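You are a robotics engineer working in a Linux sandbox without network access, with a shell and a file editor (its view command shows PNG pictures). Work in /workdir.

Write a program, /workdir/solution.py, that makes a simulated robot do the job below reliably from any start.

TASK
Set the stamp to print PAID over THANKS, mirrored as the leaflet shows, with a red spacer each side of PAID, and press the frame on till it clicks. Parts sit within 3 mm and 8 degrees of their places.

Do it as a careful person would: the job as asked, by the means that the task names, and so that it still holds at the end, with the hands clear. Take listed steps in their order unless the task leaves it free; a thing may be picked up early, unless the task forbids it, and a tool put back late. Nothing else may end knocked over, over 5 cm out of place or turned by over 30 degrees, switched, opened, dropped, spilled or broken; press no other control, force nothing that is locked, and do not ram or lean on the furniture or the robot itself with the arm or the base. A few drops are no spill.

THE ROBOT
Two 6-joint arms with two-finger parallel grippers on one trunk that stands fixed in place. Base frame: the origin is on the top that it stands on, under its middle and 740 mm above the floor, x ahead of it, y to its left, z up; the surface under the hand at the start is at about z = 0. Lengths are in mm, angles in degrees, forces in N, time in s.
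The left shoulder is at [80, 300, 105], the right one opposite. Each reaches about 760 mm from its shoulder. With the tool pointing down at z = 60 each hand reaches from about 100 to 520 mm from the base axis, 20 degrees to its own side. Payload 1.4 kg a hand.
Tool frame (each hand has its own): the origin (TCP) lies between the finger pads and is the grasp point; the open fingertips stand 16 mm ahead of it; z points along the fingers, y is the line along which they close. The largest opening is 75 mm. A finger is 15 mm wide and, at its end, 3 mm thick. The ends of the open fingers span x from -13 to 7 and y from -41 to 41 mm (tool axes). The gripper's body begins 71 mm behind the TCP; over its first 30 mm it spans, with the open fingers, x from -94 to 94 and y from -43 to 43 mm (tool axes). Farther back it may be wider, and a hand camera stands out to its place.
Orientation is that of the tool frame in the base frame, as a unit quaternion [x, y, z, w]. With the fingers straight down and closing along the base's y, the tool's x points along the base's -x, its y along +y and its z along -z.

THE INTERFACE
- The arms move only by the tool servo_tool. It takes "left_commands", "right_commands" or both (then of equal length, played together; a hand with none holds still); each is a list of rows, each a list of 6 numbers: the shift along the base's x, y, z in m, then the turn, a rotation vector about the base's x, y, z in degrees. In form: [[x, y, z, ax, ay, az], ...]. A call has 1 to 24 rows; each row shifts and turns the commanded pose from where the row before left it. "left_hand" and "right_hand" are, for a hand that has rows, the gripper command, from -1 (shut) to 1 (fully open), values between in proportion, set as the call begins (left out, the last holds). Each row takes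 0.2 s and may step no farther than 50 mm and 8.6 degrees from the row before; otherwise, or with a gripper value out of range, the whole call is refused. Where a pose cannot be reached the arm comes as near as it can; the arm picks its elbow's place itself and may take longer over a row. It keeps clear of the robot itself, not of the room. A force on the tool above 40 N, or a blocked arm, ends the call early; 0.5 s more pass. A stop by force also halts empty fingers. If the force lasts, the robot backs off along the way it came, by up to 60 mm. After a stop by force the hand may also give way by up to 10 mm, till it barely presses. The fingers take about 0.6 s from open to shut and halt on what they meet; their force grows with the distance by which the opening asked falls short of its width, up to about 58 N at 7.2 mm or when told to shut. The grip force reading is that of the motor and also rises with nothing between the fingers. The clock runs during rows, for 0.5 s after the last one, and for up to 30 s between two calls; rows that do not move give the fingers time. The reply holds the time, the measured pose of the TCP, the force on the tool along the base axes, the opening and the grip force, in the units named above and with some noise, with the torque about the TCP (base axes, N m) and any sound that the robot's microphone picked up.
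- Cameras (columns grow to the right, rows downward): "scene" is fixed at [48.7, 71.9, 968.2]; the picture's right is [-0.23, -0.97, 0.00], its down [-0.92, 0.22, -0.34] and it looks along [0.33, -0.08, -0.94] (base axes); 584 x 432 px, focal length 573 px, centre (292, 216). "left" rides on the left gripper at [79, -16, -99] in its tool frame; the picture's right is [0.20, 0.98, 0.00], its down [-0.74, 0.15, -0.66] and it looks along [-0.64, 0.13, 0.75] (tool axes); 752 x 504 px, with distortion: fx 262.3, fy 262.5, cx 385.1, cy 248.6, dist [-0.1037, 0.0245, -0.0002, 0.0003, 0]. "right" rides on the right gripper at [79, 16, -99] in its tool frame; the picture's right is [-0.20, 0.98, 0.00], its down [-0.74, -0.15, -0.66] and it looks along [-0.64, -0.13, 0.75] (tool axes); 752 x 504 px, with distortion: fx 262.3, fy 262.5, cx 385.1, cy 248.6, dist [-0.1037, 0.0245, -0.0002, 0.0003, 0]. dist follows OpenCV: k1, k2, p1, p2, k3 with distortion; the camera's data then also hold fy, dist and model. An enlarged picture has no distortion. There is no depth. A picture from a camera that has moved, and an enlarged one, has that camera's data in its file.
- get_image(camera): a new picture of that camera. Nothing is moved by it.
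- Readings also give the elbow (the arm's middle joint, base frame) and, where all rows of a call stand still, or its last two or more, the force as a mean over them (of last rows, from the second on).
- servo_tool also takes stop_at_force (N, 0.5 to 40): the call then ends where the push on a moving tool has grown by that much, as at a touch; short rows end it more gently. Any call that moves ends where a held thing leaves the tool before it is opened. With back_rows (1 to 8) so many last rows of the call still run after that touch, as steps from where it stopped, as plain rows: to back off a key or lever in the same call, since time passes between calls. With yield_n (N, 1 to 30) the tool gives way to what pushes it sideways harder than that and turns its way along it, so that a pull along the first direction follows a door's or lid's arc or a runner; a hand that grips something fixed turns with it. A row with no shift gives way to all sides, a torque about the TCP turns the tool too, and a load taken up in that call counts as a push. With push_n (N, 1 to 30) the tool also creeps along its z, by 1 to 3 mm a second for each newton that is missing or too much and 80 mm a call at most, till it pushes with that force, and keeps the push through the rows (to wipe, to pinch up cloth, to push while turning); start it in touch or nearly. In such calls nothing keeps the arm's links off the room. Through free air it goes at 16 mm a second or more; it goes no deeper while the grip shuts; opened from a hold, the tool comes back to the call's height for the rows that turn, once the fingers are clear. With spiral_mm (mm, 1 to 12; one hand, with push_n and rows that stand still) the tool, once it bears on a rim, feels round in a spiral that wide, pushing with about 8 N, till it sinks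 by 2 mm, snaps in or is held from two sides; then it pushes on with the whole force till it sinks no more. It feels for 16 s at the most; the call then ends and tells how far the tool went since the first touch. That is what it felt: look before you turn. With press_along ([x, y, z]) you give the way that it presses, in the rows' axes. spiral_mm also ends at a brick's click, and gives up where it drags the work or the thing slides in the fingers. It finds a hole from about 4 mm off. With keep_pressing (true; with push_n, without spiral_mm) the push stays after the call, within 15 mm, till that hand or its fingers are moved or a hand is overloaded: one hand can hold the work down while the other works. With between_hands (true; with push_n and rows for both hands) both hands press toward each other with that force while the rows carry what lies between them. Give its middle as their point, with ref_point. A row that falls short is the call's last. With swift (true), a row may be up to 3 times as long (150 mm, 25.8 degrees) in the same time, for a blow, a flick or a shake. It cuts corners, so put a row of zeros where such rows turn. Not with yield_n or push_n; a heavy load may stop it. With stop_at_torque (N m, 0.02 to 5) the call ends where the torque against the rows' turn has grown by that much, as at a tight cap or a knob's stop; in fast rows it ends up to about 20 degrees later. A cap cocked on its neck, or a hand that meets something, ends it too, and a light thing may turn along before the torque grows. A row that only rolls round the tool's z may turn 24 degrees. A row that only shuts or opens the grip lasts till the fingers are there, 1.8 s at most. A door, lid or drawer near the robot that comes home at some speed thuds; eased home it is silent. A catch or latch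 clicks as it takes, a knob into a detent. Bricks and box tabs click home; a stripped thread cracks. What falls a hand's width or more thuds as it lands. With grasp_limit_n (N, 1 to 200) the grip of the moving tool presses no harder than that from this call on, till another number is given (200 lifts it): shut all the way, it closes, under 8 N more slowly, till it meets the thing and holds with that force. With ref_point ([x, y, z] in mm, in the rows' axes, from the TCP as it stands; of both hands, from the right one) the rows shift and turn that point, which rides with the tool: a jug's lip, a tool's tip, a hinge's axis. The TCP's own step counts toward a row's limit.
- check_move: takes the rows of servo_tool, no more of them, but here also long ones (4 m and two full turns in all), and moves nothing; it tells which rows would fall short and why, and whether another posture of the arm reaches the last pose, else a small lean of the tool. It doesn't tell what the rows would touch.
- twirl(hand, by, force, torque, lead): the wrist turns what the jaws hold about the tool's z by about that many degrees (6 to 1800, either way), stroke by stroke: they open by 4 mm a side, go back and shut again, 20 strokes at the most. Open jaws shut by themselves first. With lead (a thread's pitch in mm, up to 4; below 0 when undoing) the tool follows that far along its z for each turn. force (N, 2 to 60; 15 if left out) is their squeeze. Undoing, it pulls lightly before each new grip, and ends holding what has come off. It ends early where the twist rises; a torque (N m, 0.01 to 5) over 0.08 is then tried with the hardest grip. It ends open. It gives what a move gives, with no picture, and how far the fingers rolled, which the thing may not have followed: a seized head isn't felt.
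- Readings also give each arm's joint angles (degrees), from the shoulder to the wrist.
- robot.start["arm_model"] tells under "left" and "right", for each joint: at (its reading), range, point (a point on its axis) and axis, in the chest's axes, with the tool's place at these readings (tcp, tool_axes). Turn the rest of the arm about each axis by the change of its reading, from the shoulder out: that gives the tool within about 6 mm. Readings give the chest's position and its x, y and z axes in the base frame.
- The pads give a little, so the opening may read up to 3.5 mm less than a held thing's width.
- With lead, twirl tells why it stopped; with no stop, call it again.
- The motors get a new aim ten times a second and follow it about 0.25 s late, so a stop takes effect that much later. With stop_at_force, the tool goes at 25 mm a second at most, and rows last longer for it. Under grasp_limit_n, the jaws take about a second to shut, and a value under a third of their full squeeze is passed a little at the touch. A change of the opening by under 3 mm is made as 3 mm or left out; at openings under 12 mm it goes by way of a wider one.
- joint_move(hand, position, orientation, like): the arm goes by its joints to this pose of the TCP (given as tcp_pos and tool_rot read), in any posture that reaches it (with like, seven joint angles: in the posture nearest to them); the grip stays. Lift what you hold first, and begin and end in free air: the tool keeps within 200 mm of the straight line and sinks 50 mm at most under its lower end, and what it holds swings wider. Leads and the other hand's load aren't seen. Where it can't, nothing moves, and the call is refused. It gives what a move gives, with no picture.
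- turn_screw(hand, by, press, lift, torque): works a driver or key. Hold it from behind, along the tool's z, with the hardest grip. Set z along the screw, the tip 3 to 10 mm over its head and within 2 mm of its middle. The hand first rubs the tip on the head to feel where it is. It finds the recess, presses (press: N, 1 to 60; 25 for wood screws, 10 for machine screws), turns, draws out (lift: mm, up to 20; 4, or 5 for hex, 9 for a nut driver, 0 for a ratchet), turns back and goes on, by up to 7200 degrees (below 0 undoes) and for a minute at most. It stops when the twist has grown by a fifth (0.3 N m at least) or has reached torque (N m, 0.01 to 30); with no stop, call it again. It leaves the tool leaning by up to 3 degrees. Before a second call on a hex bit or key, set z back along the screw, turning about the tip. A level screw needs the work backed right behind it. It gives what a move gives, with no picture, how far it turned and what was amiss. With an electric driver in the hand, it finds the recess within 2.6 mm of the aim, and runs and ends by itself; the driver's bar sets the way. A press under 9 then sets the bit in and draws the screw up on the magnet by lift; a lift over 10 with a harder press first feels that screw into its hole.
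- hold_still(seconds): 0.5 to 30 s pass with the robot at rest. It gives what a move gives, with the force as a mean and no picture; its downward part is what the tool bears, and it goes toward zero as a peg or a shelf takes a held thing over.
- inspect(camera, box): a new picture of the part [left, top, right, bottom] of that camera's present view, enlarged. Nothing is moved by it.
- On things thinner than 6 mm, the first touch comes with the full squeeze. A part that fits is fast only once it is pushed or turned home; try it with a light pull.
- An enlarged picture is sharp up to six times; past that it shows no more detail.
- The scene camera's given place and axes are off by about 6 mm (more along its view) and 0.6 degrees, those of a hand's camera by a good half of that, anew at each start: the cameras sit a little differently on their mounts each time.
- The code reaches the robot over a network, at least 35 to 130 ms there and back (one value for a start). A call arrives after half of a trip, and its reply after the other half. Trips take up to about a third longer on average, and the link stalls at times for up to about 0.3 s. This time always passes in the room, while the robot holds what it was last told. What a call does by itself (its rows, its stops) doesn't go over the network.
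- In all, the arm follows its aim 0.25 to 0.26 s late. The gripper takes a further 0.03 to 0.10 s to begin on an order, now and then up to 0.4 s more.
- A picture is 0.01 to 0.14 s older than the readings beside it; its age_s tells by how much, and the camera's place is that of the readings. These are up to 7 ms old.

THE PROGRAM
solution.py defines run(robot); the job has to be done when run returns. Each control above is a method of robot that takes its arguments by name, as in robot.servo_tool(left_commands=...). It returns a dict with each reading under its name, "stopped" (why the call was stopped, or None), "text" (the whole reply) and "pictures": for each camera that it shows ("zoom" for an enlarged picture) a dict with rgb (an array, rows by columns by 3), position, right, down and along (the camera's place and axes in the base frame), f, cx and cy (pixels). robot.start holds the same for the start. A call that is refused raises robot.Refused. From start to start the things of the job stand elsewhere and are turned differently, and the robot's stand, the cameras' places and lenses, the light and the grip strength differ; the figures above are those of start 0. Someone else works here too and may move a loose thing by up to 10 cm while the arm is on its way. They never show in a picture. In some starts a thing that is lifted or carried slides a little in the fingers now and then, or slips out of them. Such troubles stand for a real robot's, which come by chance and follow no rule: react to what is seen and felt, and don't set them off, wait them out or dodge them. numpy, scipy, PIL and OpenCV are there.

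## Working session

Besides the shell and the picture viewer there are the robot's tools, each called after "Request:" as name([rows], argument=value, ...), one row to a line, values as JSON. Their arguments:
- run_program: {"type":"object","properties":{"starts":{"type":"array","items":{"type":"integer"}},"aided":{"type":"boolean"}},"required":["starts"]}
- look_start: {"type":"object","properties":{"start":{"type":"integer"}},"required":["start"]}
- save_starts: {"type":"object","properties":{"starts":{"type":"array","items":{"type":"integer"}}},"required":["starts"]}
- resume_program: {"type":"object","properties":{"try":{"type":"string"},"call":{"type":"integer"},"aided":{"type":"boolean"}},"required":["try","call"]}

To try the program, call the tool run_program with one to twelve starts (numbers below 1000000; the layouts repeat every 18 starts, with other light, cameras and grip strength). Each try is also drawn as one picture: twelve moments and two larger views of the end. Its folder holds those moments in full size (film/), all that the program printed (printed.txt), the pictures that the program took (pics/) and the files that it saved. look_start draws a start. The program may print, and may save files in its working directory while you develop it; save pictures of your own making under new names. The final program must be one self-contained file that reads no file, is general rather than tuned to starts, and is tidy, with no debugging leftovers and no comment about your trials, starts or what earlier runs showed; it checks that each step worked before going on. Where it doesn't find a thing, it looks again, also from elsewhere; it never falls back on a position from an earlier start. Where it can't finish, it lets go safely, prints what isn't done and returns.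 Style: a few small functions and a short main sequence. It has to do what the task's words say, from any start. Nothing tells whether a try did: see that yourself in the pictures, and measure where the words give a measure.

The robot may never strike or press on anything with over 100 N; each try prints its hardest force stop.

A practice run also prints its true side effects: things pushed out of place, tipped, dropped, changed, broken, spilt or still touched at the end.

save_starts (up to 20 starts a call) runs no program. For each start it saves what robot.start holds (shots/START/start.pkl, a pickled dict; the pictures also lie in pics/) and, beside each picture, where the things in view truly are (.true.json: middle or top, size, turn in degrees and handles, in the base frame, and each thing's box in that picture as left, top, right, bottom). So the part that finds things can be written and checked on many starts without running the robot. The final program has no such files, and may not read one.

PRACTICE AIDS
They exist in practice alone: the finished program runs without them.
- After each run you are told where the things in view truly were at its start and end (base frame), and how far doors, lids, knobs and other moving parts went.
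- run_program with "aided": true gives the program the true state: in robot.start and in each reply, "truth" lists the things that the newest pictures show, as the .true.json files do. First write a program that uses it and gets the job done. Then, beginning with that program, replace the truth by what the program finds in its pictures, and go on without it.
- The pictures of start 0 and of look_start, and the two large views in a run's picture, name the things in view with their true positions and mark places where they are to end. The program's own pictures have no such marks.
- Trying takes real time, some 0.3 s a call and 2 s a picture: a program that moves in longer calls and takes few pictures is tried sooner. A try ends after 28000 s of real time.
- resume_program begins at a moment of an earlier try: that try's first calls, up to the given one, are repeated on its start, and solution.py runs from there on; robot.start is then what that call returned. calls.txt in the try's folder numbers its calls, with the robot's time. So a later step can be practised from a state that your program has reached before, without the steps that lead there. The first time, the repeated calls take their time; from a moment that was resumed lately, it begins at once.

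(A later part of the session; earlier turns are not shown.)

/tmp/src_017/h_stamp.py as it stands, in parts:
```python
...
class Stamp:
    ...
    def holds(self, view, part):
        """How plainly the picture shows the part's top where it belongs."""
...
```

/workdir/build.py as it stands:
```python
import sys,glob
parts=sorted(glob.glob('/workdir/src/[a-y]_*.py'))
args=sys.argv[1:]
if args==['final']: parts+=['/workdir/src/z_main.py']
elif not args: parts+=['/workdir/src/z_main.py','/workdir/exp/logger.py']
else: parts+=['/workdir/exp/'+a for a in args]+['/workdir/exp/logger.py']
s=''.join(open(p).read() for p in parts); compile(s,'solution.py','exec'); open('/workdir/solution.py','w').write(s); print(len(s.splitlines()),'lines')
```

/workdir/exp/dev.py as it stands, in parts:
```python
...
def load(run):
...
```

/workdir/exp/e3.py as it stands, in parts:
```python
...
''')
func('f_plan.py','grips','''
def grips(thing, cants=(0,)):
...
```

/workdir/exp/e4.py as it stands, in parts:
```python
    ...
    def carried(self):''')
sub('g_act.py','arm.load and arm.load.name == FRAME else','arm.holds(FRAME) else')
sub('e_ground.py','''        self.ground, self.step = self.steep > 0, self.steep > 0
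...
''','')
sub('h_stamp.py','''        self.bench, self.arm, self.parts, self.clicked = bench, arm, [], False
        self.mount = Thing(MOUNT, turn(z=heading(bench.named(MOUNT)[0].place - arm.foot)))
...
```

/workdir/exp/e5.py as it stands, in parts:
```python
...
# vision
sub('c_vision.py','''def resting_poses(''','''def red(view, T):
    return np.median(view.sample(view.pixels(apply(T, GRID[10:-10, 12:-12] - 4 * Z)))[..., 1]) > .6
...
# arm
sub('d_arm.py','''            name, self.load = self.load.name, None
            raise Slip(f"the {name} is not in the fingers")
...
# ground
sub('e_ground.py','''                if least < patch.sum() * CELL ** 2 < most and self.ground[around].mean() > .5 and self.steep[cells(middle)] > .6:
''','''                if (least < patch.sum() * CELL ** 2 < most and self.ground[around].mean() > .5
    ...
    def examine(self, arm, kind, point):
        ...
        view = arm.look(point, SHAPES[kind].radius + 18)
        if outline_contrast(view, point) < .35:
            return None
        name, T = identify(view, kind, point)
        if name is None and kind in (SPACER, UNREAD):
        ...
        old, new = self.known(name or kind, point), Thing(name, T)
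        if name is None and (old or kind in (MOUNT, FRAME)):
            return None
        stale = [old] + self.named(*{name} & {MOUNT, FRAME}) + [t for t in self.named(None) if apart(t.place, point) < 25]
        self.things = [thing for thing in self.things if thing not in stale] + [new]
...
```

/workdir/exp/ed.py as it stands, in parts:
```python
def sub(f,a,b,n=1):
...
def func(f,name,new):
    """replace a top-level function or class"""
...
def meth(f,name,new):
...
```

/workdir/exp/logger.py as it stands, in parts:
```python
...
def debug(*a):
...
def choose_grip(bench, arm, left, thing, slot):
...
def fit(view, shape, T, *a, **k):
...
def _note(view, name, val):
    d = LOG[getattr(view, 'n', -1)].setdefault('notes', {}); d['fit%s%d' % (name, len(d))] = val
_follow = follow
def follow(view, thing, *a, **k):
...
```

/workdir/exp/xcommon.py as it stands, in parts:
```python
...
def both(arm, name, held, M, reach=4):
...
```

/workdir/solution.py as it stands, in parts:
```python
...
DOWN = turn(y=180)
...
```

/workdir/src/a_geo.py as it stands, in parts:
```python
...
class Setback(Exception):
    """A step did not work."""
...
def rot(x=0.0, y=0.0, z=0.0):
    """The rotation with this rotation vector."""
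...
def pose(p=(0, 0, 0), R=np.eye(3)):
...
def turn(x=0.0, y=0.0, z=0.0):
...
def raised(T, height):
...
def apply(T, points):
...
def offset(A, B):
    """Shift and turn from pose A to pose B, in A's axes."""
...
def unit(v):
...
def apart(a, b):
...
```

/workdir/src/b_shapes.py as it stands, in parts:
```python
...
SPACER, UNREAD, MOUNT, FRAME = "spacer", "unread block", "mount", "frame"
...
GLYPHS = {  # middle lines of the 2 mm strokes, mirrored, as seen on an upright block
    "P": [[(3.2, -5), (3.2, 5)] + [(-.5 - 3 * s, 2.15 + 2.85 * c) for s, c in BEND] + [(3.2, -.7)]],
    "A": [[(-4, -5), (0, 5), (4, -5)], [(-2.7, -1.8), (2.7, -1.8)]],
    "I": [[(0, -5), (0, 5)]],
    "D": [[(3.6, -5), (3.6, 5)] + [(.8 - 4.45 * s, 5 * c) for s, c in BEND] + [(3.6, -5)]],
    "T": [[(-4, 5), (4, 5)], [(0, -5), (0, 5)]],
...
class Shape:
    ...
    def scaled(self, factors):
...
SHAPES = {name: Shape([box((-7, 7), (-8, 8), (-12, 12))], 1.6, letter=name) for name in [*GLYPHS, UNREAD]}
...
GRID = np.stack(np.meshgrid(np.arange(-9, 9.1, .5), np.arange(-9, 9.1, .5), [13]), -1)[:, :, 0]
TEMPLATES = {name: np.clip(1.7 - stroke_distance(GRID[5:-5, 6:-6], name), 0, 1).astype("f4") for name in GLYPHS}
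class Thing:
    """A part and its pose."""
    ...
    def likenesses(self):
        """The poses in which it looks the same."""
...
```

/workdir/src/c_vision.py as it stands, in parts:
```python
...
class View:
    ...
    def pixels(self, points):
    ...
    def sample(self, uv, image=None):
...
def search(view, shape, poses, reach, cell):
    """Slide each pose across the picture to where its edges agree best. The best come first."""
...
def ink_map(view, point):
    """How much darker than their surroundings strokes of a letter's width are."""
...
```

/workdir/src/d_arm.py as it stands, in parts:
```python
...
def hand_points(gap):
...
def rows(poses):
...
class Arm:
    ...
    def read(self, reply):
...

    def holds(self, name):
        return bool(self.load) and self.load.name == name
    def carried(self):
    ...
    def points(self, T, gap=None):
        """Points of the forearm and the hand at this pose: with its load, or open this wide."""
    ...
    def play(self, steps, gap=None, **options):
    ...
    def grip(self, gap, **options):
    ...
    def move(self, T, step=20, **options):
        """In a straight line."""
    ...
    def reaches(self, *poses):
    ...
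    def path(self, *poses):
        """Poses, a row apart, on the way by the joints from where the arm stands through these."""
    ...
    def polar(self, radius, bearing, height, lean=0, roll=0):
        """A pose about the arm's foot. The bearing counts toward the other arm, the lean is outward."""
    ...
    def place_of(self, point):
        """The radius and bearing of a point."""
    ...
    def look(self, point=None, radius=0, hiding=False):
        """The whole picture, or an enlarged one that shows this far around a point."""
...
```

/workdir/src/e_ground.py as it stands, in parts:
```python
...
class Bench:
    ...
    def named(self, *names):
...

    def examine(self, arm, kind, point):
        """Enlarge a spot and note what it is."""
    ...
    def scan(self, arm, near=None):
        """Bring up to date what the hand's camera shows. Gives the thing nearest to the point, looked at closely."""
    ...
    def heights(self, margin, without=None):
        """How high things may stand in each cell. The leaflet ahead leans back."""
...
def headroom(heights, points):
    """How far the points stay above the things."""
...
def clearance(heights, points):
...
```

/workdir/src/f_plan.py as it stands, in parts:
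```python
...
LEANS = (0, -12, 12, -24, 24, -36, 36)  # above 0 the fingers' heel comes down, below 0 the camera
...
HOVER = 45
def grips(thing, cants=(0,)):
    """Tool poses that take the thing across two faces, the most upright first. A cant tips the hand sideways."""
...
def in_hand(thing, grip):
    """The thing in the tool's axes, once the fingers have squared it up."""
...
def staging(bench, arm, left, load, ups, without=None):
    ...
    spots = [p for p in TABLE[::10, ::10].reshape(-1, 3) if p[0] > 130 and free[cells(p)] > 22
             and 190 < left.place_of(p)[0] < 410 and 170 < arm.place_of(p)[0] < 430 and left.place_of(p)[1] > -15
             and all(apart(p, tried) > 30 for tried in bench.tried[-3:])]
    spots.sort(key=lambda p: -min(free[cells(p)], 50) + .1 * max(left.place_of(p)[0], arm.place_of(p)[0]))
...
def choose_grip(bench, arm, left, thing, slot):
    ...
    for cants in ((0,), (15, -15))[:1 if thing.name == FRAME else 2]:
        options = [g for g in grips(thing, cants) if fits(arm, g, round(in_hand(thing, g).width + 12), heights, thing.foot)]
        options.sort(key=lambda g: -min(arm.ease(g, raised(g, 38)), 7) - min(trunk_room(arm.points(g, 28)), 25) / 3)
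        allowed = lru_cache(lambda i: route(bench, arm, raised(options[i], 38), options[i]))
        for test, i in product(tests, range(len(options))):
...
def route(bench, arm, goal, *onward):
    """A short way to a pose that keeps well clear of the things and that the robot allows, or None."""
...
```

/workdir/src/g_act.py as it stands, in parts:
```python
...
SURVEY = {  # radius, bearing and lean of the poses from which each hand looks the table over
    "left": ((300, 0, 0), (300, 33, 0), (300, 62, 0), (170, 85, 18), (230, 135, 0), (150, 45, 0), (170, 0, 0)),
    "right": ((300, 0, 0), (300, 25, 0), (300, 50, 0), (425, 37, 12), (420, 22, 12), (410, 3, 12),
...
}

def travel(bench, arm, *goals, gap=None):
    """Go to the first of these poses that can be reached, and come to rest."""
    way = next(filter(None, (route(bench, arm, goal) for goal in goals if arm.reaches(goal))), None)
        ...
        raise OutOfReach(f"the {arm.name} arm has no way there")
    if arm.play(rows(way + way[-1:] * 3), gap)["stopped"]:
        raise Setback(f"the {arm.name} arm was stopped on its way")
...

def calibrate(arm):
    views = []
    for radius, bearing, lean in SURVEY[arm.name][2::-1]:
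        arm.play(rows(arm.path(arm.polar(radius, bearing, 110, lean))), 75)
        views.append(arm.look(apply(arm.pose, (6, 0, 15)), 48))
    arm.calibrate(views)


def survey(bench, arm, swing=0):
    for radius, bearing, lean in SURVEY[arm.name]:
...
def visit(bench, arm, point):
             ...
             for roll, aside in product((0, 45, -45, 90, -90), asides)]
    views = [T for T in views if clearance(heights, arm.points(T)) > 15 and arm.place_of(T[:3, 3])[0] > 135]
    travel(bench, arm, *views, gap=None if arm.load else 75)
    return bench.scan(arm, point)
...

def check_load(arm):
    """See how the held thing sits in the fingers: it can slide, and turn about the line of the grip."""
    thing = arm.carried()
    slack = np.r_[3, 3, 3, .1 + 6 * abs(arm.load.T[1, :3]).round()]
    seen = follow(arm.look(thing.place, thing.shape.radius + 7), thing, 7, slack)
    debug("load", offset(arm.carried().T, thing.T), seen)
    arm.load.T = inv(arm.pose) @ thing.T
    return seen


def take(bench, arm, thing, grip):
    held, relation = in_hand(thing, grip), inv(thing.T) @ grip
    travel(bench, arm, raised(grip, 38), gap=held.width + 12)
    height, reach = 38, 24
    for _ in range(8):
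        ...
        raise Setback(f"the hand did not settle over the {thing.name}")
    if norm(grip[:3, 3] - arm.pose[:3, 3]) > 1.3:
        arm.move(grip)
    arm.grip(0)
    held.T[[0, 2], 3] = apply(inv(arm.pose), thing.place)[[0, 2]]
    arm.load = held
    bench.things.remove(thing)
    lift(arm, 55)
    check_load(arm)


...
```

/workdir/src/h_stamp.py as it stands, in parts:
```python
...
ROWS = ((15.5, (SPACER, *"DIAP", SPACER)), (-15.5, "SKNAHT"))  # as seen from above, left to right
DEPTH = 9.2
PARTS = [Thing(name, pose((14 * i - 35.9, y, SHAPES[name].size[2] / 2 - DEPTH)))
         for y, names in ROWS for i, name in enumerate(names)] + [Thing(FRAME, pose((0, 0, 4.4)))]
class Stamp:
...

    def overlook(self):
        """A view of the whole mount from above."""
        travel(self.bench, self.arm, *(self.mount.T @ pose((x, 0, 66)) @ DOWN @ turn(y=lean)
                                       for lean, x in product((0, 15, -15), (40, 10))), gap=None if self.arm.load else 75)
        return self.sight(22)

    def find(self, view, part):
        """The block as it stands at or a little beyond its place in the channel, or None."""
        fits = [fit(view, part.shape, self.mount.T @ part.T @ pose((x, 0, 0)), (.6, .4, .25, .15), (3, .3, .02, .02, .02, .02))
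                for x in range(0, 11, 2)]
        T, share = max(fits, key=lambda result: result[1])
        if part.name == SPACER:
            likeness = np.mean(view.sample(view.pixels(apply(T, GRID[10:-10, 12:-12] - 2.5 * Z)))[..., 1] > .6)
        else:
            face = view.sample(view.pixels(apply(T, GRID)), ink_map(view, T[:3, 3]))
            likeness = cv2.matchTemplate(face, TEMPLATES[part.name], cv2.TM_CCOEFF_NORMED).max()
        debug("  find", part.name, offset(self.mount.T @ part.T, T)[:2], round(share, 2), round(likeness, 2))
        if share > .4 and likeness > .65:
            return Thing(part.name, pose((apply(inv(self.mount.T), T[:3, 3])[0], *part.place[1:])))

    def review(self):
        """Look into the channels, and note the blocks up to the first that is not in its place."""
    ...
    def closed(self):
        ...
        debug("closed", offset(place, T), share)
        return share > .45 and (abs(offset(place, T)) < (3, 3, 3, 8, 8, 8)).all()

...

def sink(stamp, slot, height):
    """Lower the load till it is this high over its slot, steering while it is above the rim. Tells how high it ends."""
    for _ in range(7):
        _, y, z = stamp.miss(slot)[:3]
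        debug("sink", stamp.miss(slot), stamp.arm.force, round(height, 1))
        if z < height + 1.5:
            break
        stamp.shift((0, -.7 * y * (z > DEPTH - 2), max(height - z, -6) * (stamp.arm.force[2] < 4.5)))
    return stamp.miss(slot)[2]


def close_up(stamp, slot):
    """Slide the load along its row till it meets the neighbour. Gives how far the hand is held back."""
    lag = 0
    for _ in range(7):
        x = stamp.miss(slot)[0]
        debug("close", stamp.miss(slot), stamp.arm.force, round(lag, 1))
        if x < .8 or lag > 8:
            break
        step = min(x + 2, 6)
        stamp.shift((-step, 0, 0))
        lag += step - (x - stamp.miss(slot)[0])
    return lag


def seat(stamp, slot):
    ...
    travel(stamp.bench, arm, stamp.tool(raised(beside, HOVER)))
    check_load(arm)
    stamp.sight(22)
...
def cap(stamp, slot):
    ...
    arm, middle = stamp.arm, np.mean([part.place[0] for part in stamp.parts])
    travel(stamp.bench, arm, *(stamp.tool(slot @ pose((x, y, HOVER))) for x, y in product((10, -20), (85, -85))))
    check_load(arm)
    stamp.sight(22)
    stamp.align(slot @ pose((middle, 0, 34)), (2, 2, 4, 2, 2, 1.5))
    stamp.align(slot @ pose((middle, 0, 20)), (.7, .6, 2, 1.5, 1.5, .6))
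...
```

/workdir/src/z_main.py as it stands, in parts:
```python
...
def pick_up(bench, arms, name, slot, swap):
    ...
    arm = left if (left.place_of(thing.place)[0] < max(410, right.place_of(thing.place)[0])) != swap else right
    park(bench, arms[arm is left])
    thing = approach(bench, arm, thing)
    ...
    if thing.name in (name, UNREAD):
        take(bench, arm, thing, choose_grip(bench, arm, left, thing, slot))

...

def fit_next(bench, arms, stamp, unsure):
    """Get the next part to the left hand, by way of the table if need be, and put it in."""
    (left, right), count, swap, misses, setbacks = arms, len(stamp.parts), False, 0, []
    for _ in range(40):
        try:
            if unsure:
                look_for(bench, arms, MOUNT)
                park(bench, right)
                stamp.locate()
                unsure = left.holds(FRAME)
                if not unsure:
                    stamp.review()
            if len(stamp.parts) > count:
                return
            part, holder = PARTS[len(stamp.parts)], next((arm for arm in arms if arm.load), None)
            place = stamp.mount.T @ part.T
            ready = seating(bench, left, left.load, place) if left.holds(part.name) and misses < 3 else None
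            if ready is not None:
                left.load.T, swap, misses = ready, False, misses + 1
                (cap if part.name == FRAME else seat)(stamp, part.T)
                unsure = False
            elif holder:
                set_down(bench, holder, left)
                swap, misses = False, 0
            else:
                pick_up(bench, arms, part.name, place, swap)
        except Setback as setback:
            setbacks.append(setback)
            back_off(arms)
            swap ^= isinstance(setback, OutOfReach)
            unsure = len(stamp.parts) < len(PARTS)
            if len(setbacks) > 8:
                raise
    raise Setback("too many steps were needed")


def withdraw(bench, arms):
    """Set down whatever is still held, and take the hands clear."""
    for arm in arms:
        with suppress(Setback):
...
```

```bash
cd /workdir/exp; python - <<'E'
s=open('e5.py').read()
s=s.replace("""        if outline_contrast(view, point) < .35:
            return None
""","").replace("(old or kind in (MOUNT, FRAME)):\n            return None\n        stale","(old or kind in (MOUNT, FRAME) or plain(view, point)):\n            return None\n        stale")
open('e5.py','w').write(s)
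E
cat >> e5.py <<'E'
sub('c_vision.py','''def resting_poses(''','''def plain(view, point):
    """Whether the picture has no edges around a point."""
    patch = view.sample(view.pixels(point + GRID * (1.5, 1.5, 0) @ view.T[:3, :3].T), cv2.GaussianBlur(view.image, (0, 0), 2))
    return np.percentile(norm(np.gradient(patch, .75, axis=(0, 1)), axis=(0, 3)), 95) < .17


def resting_poses(''')
# planning
func('f_plan.py','seatable','') if 'def seatable' in open('/workdir/src/f_plan.py').read() else None
func('f_plan.py','seating','''
def seatable(load, T):
    """Whether a thing held like this is square and upright, with no fingertip standing out toward its neighbour."""
    edge = apply(inv(T), np.linspace((7, 0, 16), (7, 0, -4), 11))
    return T[1, 1] > .995 and T[2, 2] < -.88 and (edge[edge[:, 2] < 14, 0] > .7 - load.shape.size[0] / 2).all()


def seating(bench, left, load, slot):
    """The likeness of a held thing with which the hand can set it in the slot, the camera over the filled side."""
    for T in load.likenesses():
        tool = slot @ inv(T)
        if (seatable(load, T) and left.reaches(tool, raised(tool, HOVER))
                and route(bench, left, raised(tool, HOVER), pose(unit(left.foot - slot[:3, 3]) * 10) @ tool)):
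            return T
''')
sub('f_plan.py','190 < left.place_of(p)[0] < 410','215 < left.place_of(p)[0] < 410')
sub('f_plan.py','''        options = [g for g in grips(thing, cants) if fits(arm, g, round(in_hand(thing, g).width + 12), heights, thing.foot)]
''','''        options = [g for g in grips(thing, cants) if fits(arm, g, round(in_hand(thing, g).width + 12), heights, thing.foot)
                   and not any((abs(offset(g, T)) < (30, 30, 30, 9, 9, 9)).all() for T in arm.missed)]
''')
# acting
func('g_act.py','survey','''
def lookouts(arm, swing=0):
    return [arm.polar(radius, bearing + swing, 110, lean) for radius, bearing, lean in SURVEY[arm.name]]


def survey(bench, arm, swing):
    for T in lookouts(arm, swing):
        if arm.place_of(T[:3, 3])[0] < 350 or headroom(bench.heights(12), arm.points(T)) > 10:
            with suppress(Setback):
                travel(bench, arm, T, gap=75)
                bench.scan(arm)
    park(bench, arm)
''')
func('g_act.py','calibrate','')
sub('g_act.py','''def survey(''','''def calibrate(arm):
    views = []
    for T in lookouts(arm)[2::-1]:
        arm.play(rows(arm.path(T)), 75)
        views.append(arm.look(apply(arm.pose, (6, 0, 15)), 48))
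    arm.calibrate(views)


def survey(''')
sub('g_act.py','''    views = [T for T in views if clearance(heights, arm.points(T)) > 15 and arm.place_of(T[:3, 3])[0] > 135]
''','''    views += sorted((T for T in lookouts(arm) if apply(inv(T @ arm.camera), point)[2] > 100
                     and apart(T[:3, 3], point) < 130), key=lambda T: apart(T[:3, 3], point))
    views = [T for T in views if clearance(heights, arm.points(T)) > 15 and arm.place_of(T[:3, 3])[0] > 130]
''')
func('g_act.py','check_load','''
def check_load(arm):
    """See how the held thing sits in the fingers, where it is squeezed and may slide or turn. Tells if it was seen."""
    thing, across = arm.carried(), abs(arm.load.T[1, :3]).round()
    shape = thing.shape.scaled(1 + across * min(0, (arm.gap + 1.1) / arm.load.width - 1))
    view = arm.look(thing.place, shape.radius + 9)
    T, share = fit(view, shape, search(view, shape, [thing.T], 9, .7)[0], slack=np.r_[3, 3, 3, .1 + 6 * across])
    if share < .85:
        T, share = fit(view, shape, T, slack=(3, 3, 3, 8, 8, 8))
    debug("load", thing.name, (inv(arm.pose) @ T)[:3, 3], offset(thing.T, T), round(share, 2), arm.gap, fitted(view, thing.name))
    if share > .68:
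        arm.load.T = inv(arm.pose) @ T
    return share > .68
''')
sub('g_act.py','''    if norm(grip[:3, 3] - arm.pose[:3, 3]) > 1.3:
        arm.move(grip)
    arm.grip(0)
''','''    if norm(grip[:3, 3] - arm.pose[:3, 3]) > 1.3:
        arm.move(grip)
    debug("grip", offset(grip, arm.pose))
    if norm(grip[:3, 3] - arm.pose[:3, 3]) > 5:
        arm.missed.append(grip)
        raise Setback(f"the {arm.name} hand did not get down to the {thing.name}")
    arm.grip(0)
''')
sub('g_act.py','''    bench.things.remove(thing)
    lift(arm, 55)
    check_load(arm)
''','''    bench.things = [other for other in bench.things if other is not thing]
    lift(arm, 55)
''')
# stamp
meth('h_stamp.py','find','''
    def find(self, view, part):
        """The block as it stands at or a little beyond its place in the channel, or None."""
        fits = [fit(view, part.shape, self.mount.T @ part.T @ pose((x, 0, 0)), (.6, .4, .25, .15), (3, .3, .02, .02, .02, .02))
                for x in range(0, 13, 2) if part.place[0] + x < 37]
        T, share = max(fits, key=lambda result: result[1])
        if part.name == SPACER:
            likeness = np.mean(view.sample(view.pixels(apply(T, GRID[10:-10, 12:-12] - 2.5 * Z)))[..., 1] > .6)
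        else:
            face = view.sample(view.pixels(apply(T, GRID)), ink_map(view, T[:3, 3]))
            likeness = cv2.matchTemplate(face, TEMPLATES[part.name], cv2.TM_CCOEFF_NORMED).max()
        debug("  find", part.name, offset(self.mount.T @ part.T, T)[:2], round(share, 2), round(likeness, 2))
        if share > .4 and likeness > .65:
            return Thing(part.name, pose((apply(inv(self.mount.T), T[:3, 3])[0], *part.place[1:])))
''')
sub('h_stamp.py','(3, 3, 3, 8, 8, 8)).all()','(3, 3, 4, 8, 8, 8)).all()')
func('h_stamp.py','sink','''
def sink(stamp, slot, height):
    """Lower the load till it is this high over its slot, steering while it is above the rim. Tells how high it ends."""
    for _ in range(9):
        _, y, z = stamp.miss(slot)[:3]
        debug("sink", stamp.miss(slot), stamp.arm.force, round(height, 1))
        if z < height + 1.5:
            break
        y *= z > DEPTH - 2
        stamp.shift((0, -.7 * y, max(height - z, -6) * (stamp.arm.force[2] < 4.5 and abs(y) < 1)))
    return stamp.miss(slot)[2]
''')
func('h_stamp.py','close_up','''
def close_up(stamp, slot):
    """Slide the load along its row till it meets the neighbour. Gives how far the hand is held back."""
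    lag = 0
    for _ in range(7):
        x, y, z = stamp.miss(slot)[:3]
        debug("close", stamp.miss(slot), stamp.arm.force, round(lag, 1))
        if x < 1 or lag > 8:
            break
        step = min(x + 2, 6)
        stamp.shift((-step, *(z > DEPTH - 2) * .7 * np.array([-y, POISE - z])))
        lag += step - (x - stamp.miss(slot)[0])
    return lag
''')
sub('h_stamp.py','DEPTH = 9.2\n','DEPTH, POISE = 9.2, 13.5  # of a channel, and how high over its slot a block is lined up\n')
func('h_stamp.py','seat','''
def hover(stamp, *poses):
    """Bring the load to the first of these poses in the mount's axes that can be reached, and look at both."""
    arm = stamp.arm
    travel(stamp.bench, arm, *map(stamp.tool, poses))
    if not (check_load(arm) and seatable(arm.load, arm.load.T)):
        raise Setback(f"the {arm.load.name} has moved in the fingers")
    stamp.sight(22)


def seat(stamp, slot):
    """Bring the held block down beside its neighbour and up against it; with no room beside, they meet above the rim."""
    arm, row = stamp.arm, [p.place[0] + 14 for p in stamp.parts if p.place[1] == slot[1, 3]]
    beside = pose((max(row + [slot[0, 3]]) + 4.5, *slot[1:3, 3]), rot(y=2.5))
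    crowded = beside[0, 3] > 35
    hover(stamp, raised(beside, HOVER))
    stamp.align(raised(beside, 30), (3, 3, 4, 2, 2, 2))
    stamp.align(raised(beside, POISE), (2, .9, 2.3, 2, 2, 1.5))
    lag = close_up(stamp, slot) if crowded else 0
    height = np.clip(2 - apply(slot @ inv(arm.load.T), hand_points(14))[:, 2].min(), 1.5, 4)
    if sink(stamp, slot, height) > 6:
        stamp.shift((lag + 1, 0, 0))
        raise Setback(f"the {arm.load.name} did not enter the channel")
    if not crowded:
        close_up(stamp, slot)
    stamp.release(slot)
    stamp.review()
''')
sub('h_stamp.py','''    travel(stamp.bench, arm, *(stamp.tool(slot @ pose((x, y, HOVER))) for x, y in product((10, -20), (85, -85))))
    check_load(arm)
    stamp.sight(22)
''','''    hover(stamp, *(slot @ pose((x, y, HOVER)) for x, y in product((10, -20), (85, -85))))
''')
# main
func('z_main.py','pick_up','''
def pick_up(bench, arms, name, slot):
    """Take the part, or else a block that has to be stood up to be read. Where one arm has failed, the other tries."""
    def rank(choice):
        (thing, arm), (near, far) = choice, (arm.place_of(choice[0].place)[0] for arm in arms)
        return (sum(apart(T[:3, 3], thing.place) < 40 for T in arm.missed), thing.name != name, not thing.upright,
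                near, (arm is arms[0]) != (near < max(410, far)))

    names = [name] + [UNREAD] * (name in GLYPHS)
    look_for(bench, arms, *names)
    thing, arm = min(product(bench.named(*names), arms), key=rank)
    park(bench, arms[arm is arms[0]])
    try:
        thing = approach(bench, arm, thing)
        debug("take", arm.name, thing.name, thing.place, round(thing.T[2, 2], 2))
        if thing.name in names:
            arm.grip(thing.shape.size[1] + 12)
            take(bench, arm, thing, choose_grip(bench, arm, arms[0], thing, slot))
    except OutOfReach:
        arm.missed.append(thing.T)
        raise
''')
func('z_main.py','fit_next','''
def fit_next(bench, arms, stamp, unsure):
    """Get the next part to the left hand, by way of the table if need be, and put it in."""
    (left, right), count, tries, setbacks = arms, len(stamp.parts), 0, 0
    for _ in range(40):
        try:
            if unsure:
                look_for(bench, arms, MOUNT)
                park(bench, right)
                stamp.locate()
                unsure = left.holds(FRAME)
                if not unsure:
                    stamp.review()
            if len(stamp.parts) > count:
                return
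            part, holder = PARTS[len(stamp.parts)], next((arm for arm in arms if arm.load), None)
            place = stamp.mount.T @ part.T
            seen = holder and check_load(holder)
            ready = seating(bench, left, left.load, place) if left.holds(part.name) and seen and tries < 2 else None
            if ready is not None:
                left.load.T, tries = ready, tries + 1
                (cap if part.name == FRAME else seat)(stamp, part.T)
                unsure = False
            elif holder:
                set_down(bench, holder, left)
                tries = 0
            else:
                pick_up(bench, arms, part.name, place)
        except Setback as setback:
            setbacks, unsure = setbacks + 1, len(stamp.parts) < len(PARTS)
            back_off(arms)
            if setbacks > 10:
                raise
            if setbacks % 4 == 0:
                bench.things = bench.named(MOUNT)
            elif isinstance(setback, Slip):
                bench.things.append(setback.thing)
    raise Setback("too many steps were needed")
''')
sub('/workdir/exp/logger.py','''_follow = follow''','''def fitted(view, name): _note(view, name, _last[0]); return ''
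_follow = follow''')
E
python e5.py && cd .. && python build.py && sed -n 1,40p src/z_main.py
```

```text
1472 lines


# ---------------------------------------------------------------- the job


def look_for(bench, arms, *names):
    """Unless such a thing is known, survey the table anew, from other poses each time."""
    if not bench.named(*names):
        bench.things, swing = bench.named(MOUNT), next(bench.swings)
        park(bench, arms[0])
        for arm in arms[::-1]:
            survey(bench, arm, swing)
        debug("things", *[f"{t.name}{t.place.round().astype(int).tolist()}{'' if t.upright else '*'}" for t in bench.things])
    if not bench.named(*names):
        raise Setback(f"no {names[0]} is in sight")


def pick_up(bench, arms, name, slot):
    """Take the part, or else a block that has to be stood up to be read. Where one arm has failed, the other tries."""
    def rank(choice):
        (thing, arm), (near, far) = choice, (arm.place_of(choice[0].place)[0] for arm in arms)
        return (sum(apart(T[:3, 3], thing.place) < 40 for T in arm.missed), thing.name != name, not thing.upright,
                near, (arm is arms[0]) != (near < max(410, far)))

    names = [name] + [UNREAD] * (name in GLYPHS)
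    look_for(bench, arms, *names)
    thing, arm = min(product(bench.named(*names), arms), key=rank)
    park(bench, arms[arm is arms[0]])
    try:
        thing = approach(bench, arm, thing)
        debug("take", arm.name, thing.name, thing.place, round(thing.T[2, 2], 2))
        if thing.name in names:
            arm.grip(thing.shape.size[1] + 12)
            take(bench, arm, thing, choose_grip(bench, arm, arms[0], thing, slot))
    except OutOfReach:
        arm.missed.append(thing.T)
        raise


def back_off(arms):
```

```bash
cd /workdir/exp; cat > e6.py <<'E'
from ed import *
sub('z_main.py','''        (thing, arm), (near, far) = choice, (arm.place_of(choice[0].place)[0] for arm in arms)
        return (sum(apart(T[:3, 3], thing.place) < 40 for T in arm.missed), thing.name != name, not thing.upright,
                near, (arm is arms[0]) != (near < max(410, far)))

    names = [name] + [UNREAD] * (name in GLYPHS)
''','''        thing, arm = choice
        from_left, from_right = (apart(thing.place, one.foot) for one in arms)
        return (arm.misses(thing.place), thing.name != name, not thing.upright, from_left,
                (arm is left) != (from_left < max(410, from_right)))

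    left, names = arms[0], [name] + [UNREAD] * (name in GLYPHS)
''')
sub('z_main.py','arms[arm is arms[0]]','arms[arm is left]')
sub('z_main.py','choose_grip(bench, arm, arms[0], thing, slot)','choose_grip(bench, arm, left, thing, slot)')
sub('z_main.py','''                bench.things = bench.named(MOUNT)
            elif''','''                bench.forget_blocks()
            elif''')
sub('d_arm.py','''    def holds(self''','''    def misses(self, point):
        return sum(apart(T[:3, 3], point) < 40 for T in self.missed)

    def holds(self''')
sub('e_ground.py','''    def examine(self''','''    def forget_blocks(self):
        """They stay as things in the way."""
        for thing in self.named(*GLYPHS, UNREAD, SPACER):
            thing.name = None

    def examine(self''')
sub('f_plan.py','''and all(apart(p, tried) > 30 for tried in bench.tried[-3:])]''','''and all(apart(p, tried) > 30 for tried in bench.tried[-3:]) and not left.misses(p)]''')
E
python e6.py; cat > t22.py <<'E'
from dev import *
for name in ('A',SPACER):
    th=Thing(name,pose((300,0,SHAPES[name].size[2]/2)))
    for (lean,cant,axis,sense),g in zip([k for k in product(LEANS,(0,),(1,0,2),(1,-1)) if abs(th.T[2,k[2]])<.5],grips(th)):
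        h=in_hand(th,g)
        if h.T[1,1]>.9:
            edge=apply(inv(h.T),np.linspace((7,0,16),(7,0,-4),11)); print(name,lean,h.place,seatable(h,h.T),'margin %.1f'%(edge[edge[:,2]<14,0].min()+7),'tip height %.1f'%(apply(inv(h.T),hand_points(14))[:,2].min()+th.shape.size[2]/2))
E
python t22.py; awk '$1>1170 && $1<1200 || $1>1270 && $1<1385' ../runs/023_start8/dbg.txt | cut -c1-120 | grep -v "align\|sink" | head -70
```

```text
A 0 [ 3.3  0.  16.5] True margin 3.3 tip height 12.5
A -12 [ 5.77  0.   17.49] True margin 3.0 tip height 13.0
A 12 [ 2.79  0.   17.9 ] True margin 3.3 tip height 11.2
A -24 [ 8.52  0.   17.39] True margin 2.9 tip height 13.5
A 24 [ 1.74  0.   19.01] True margin 3.4 tip height 10.0
A -36 [ 9.54  0.   17.29] False margin 0.1 tip height 13.9
A 36 [ 0.29  0.   19.64] False margin 3.7 tip height 8.9
spacer 0 [ 3.3  0.  18. ] True margin 3.3 tip height 12.5
spacer -12 [ 6.08  0.   18.95] True margin 3.4 tip height 13.0
spacer 12 [ 2.48  0.   19.37] True margin 3.3 tip height 11.2
spacer -24 [ 9.13  0.   18.76] True margin 3.8 tip height 13.5
spacer 24 [ 1.13  0.   20.38] True margin 3.4 tip height 10.0
spacer -36 [10.42  0.   18.5 ] False margin 1.2 tip height 13.9
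spacer 36 [-0.59  0.   20.85] False margin 3.7 tip height 8.9
1179 take left A 257.7 330.1  11.0 | 1.0
1184 SETBACK the P is not where it was
1191   find spacer   1.2   0.6 | 0.74 1.0
1191   find D   0.2   0.3 | 0.79 0.98
1191   find I   0.4   0.7 | 0.84 0.98
1191   find A   0.5   0.3 | 0.8 0.97
1191   find P   0.7   0.1 | 0.71 0.96
1191   find spacer   2.4   0.5 | 0.79 1.0
1191   find S   0.1  -0.1 | 0.73 0.95
1191   find K   0.2  -0.1 | 0.76 0.96
1191   find N   6.5   0.1 | 0.33 -0.01
1197 take right unread block 365.1 -252.5   4.4 | -0.0
1274   find spacer  -0.5   0.6 | 0.73 1.0
1274   find D   0.2   0.3 | 0.77 0.98
1274   find I   0.4   0.7 | 0.79 0.98
1274   find A   0.5   0.3 | 0.77 0.98
1274   find P   0.8   0.0 | 0.73 0.95
1274   find spacer   2.3   0.4 | 0.68 0.54
1280 follow failed N 0.4
1280 load   0.0  -0.0   0.0  -0.0  -0.0  -0.0 | False
1373 things L[358, -134, 22] E[310, -80, 22] frame[487, -104, 11] H[512, -195, 20] T[272, -108, 24] mount[329, 135, 37] 
1373 SETBACK no spacer is in sight
1380   find spacer   1.2   0.4 | 0.73 1.0
1380   find D   0.2   0.1 | 0.78 0.98
1380   find I   0.4  -0.0 | 0.71 0.98
1380   find A   0.5   0.2 | 0.78 0.97
1380   find P   0.8  -0.0 | 0.71 0.97
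1380   find spacer   2.5   0.4 | 0.79 1.0
1380   find S   0.2  -0.4 | 0.73 0.95
1380   find K   0.4  -0.2 | 0.79 0.95
1380   find N   8.9  -0.1 | 0.39 0.0
1384 take left N 247.1 254.7  14.0 | 1.0
```

```bash
cd /workdir/exp; python - <<'E'
from ed import *
meth('h_stamp.py','overlook','''
    def overlook(self):
        """A view of the whole mount from above, which a load does not hide."""
        views = product((0, 15, -15), (40, 10), (45, -45) if self.arm.load else (0,))
        travel(self.bench, self.arm, *(self.mount.T @ pose((x, y, 66)) @ DOWN @ turn(y=lean) for lean, x, y in views))
        return self.sight(22)
''')
sub('g_act.py','''def travel(bench, arm, *goals, gap=None):
    """Go to the first of these poses that can be reached, and come to rest."""''','''def travel(bench, arm, *goals, gap=75):
    """Go to the first of these poses that can be reached, and come to rest. An empty hand opens this wide."""''')
sub('g_act.py','way[-1:] * 3), gap)','way[-1:] * 3), None if arm.load else gap)')
sub('g_act.py','travel(bench, arm, T, gap=75)','travel(bench, arm, T)')
sub('g_act.py','travel(bench, arm, *views, gap=None if arm.load else 75)','travel(bench, arm, *views)')
E
cd ..; python build.py; python -m pyflakes solution.py 2>/dev/null | head
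```

```text
1481 lines
```

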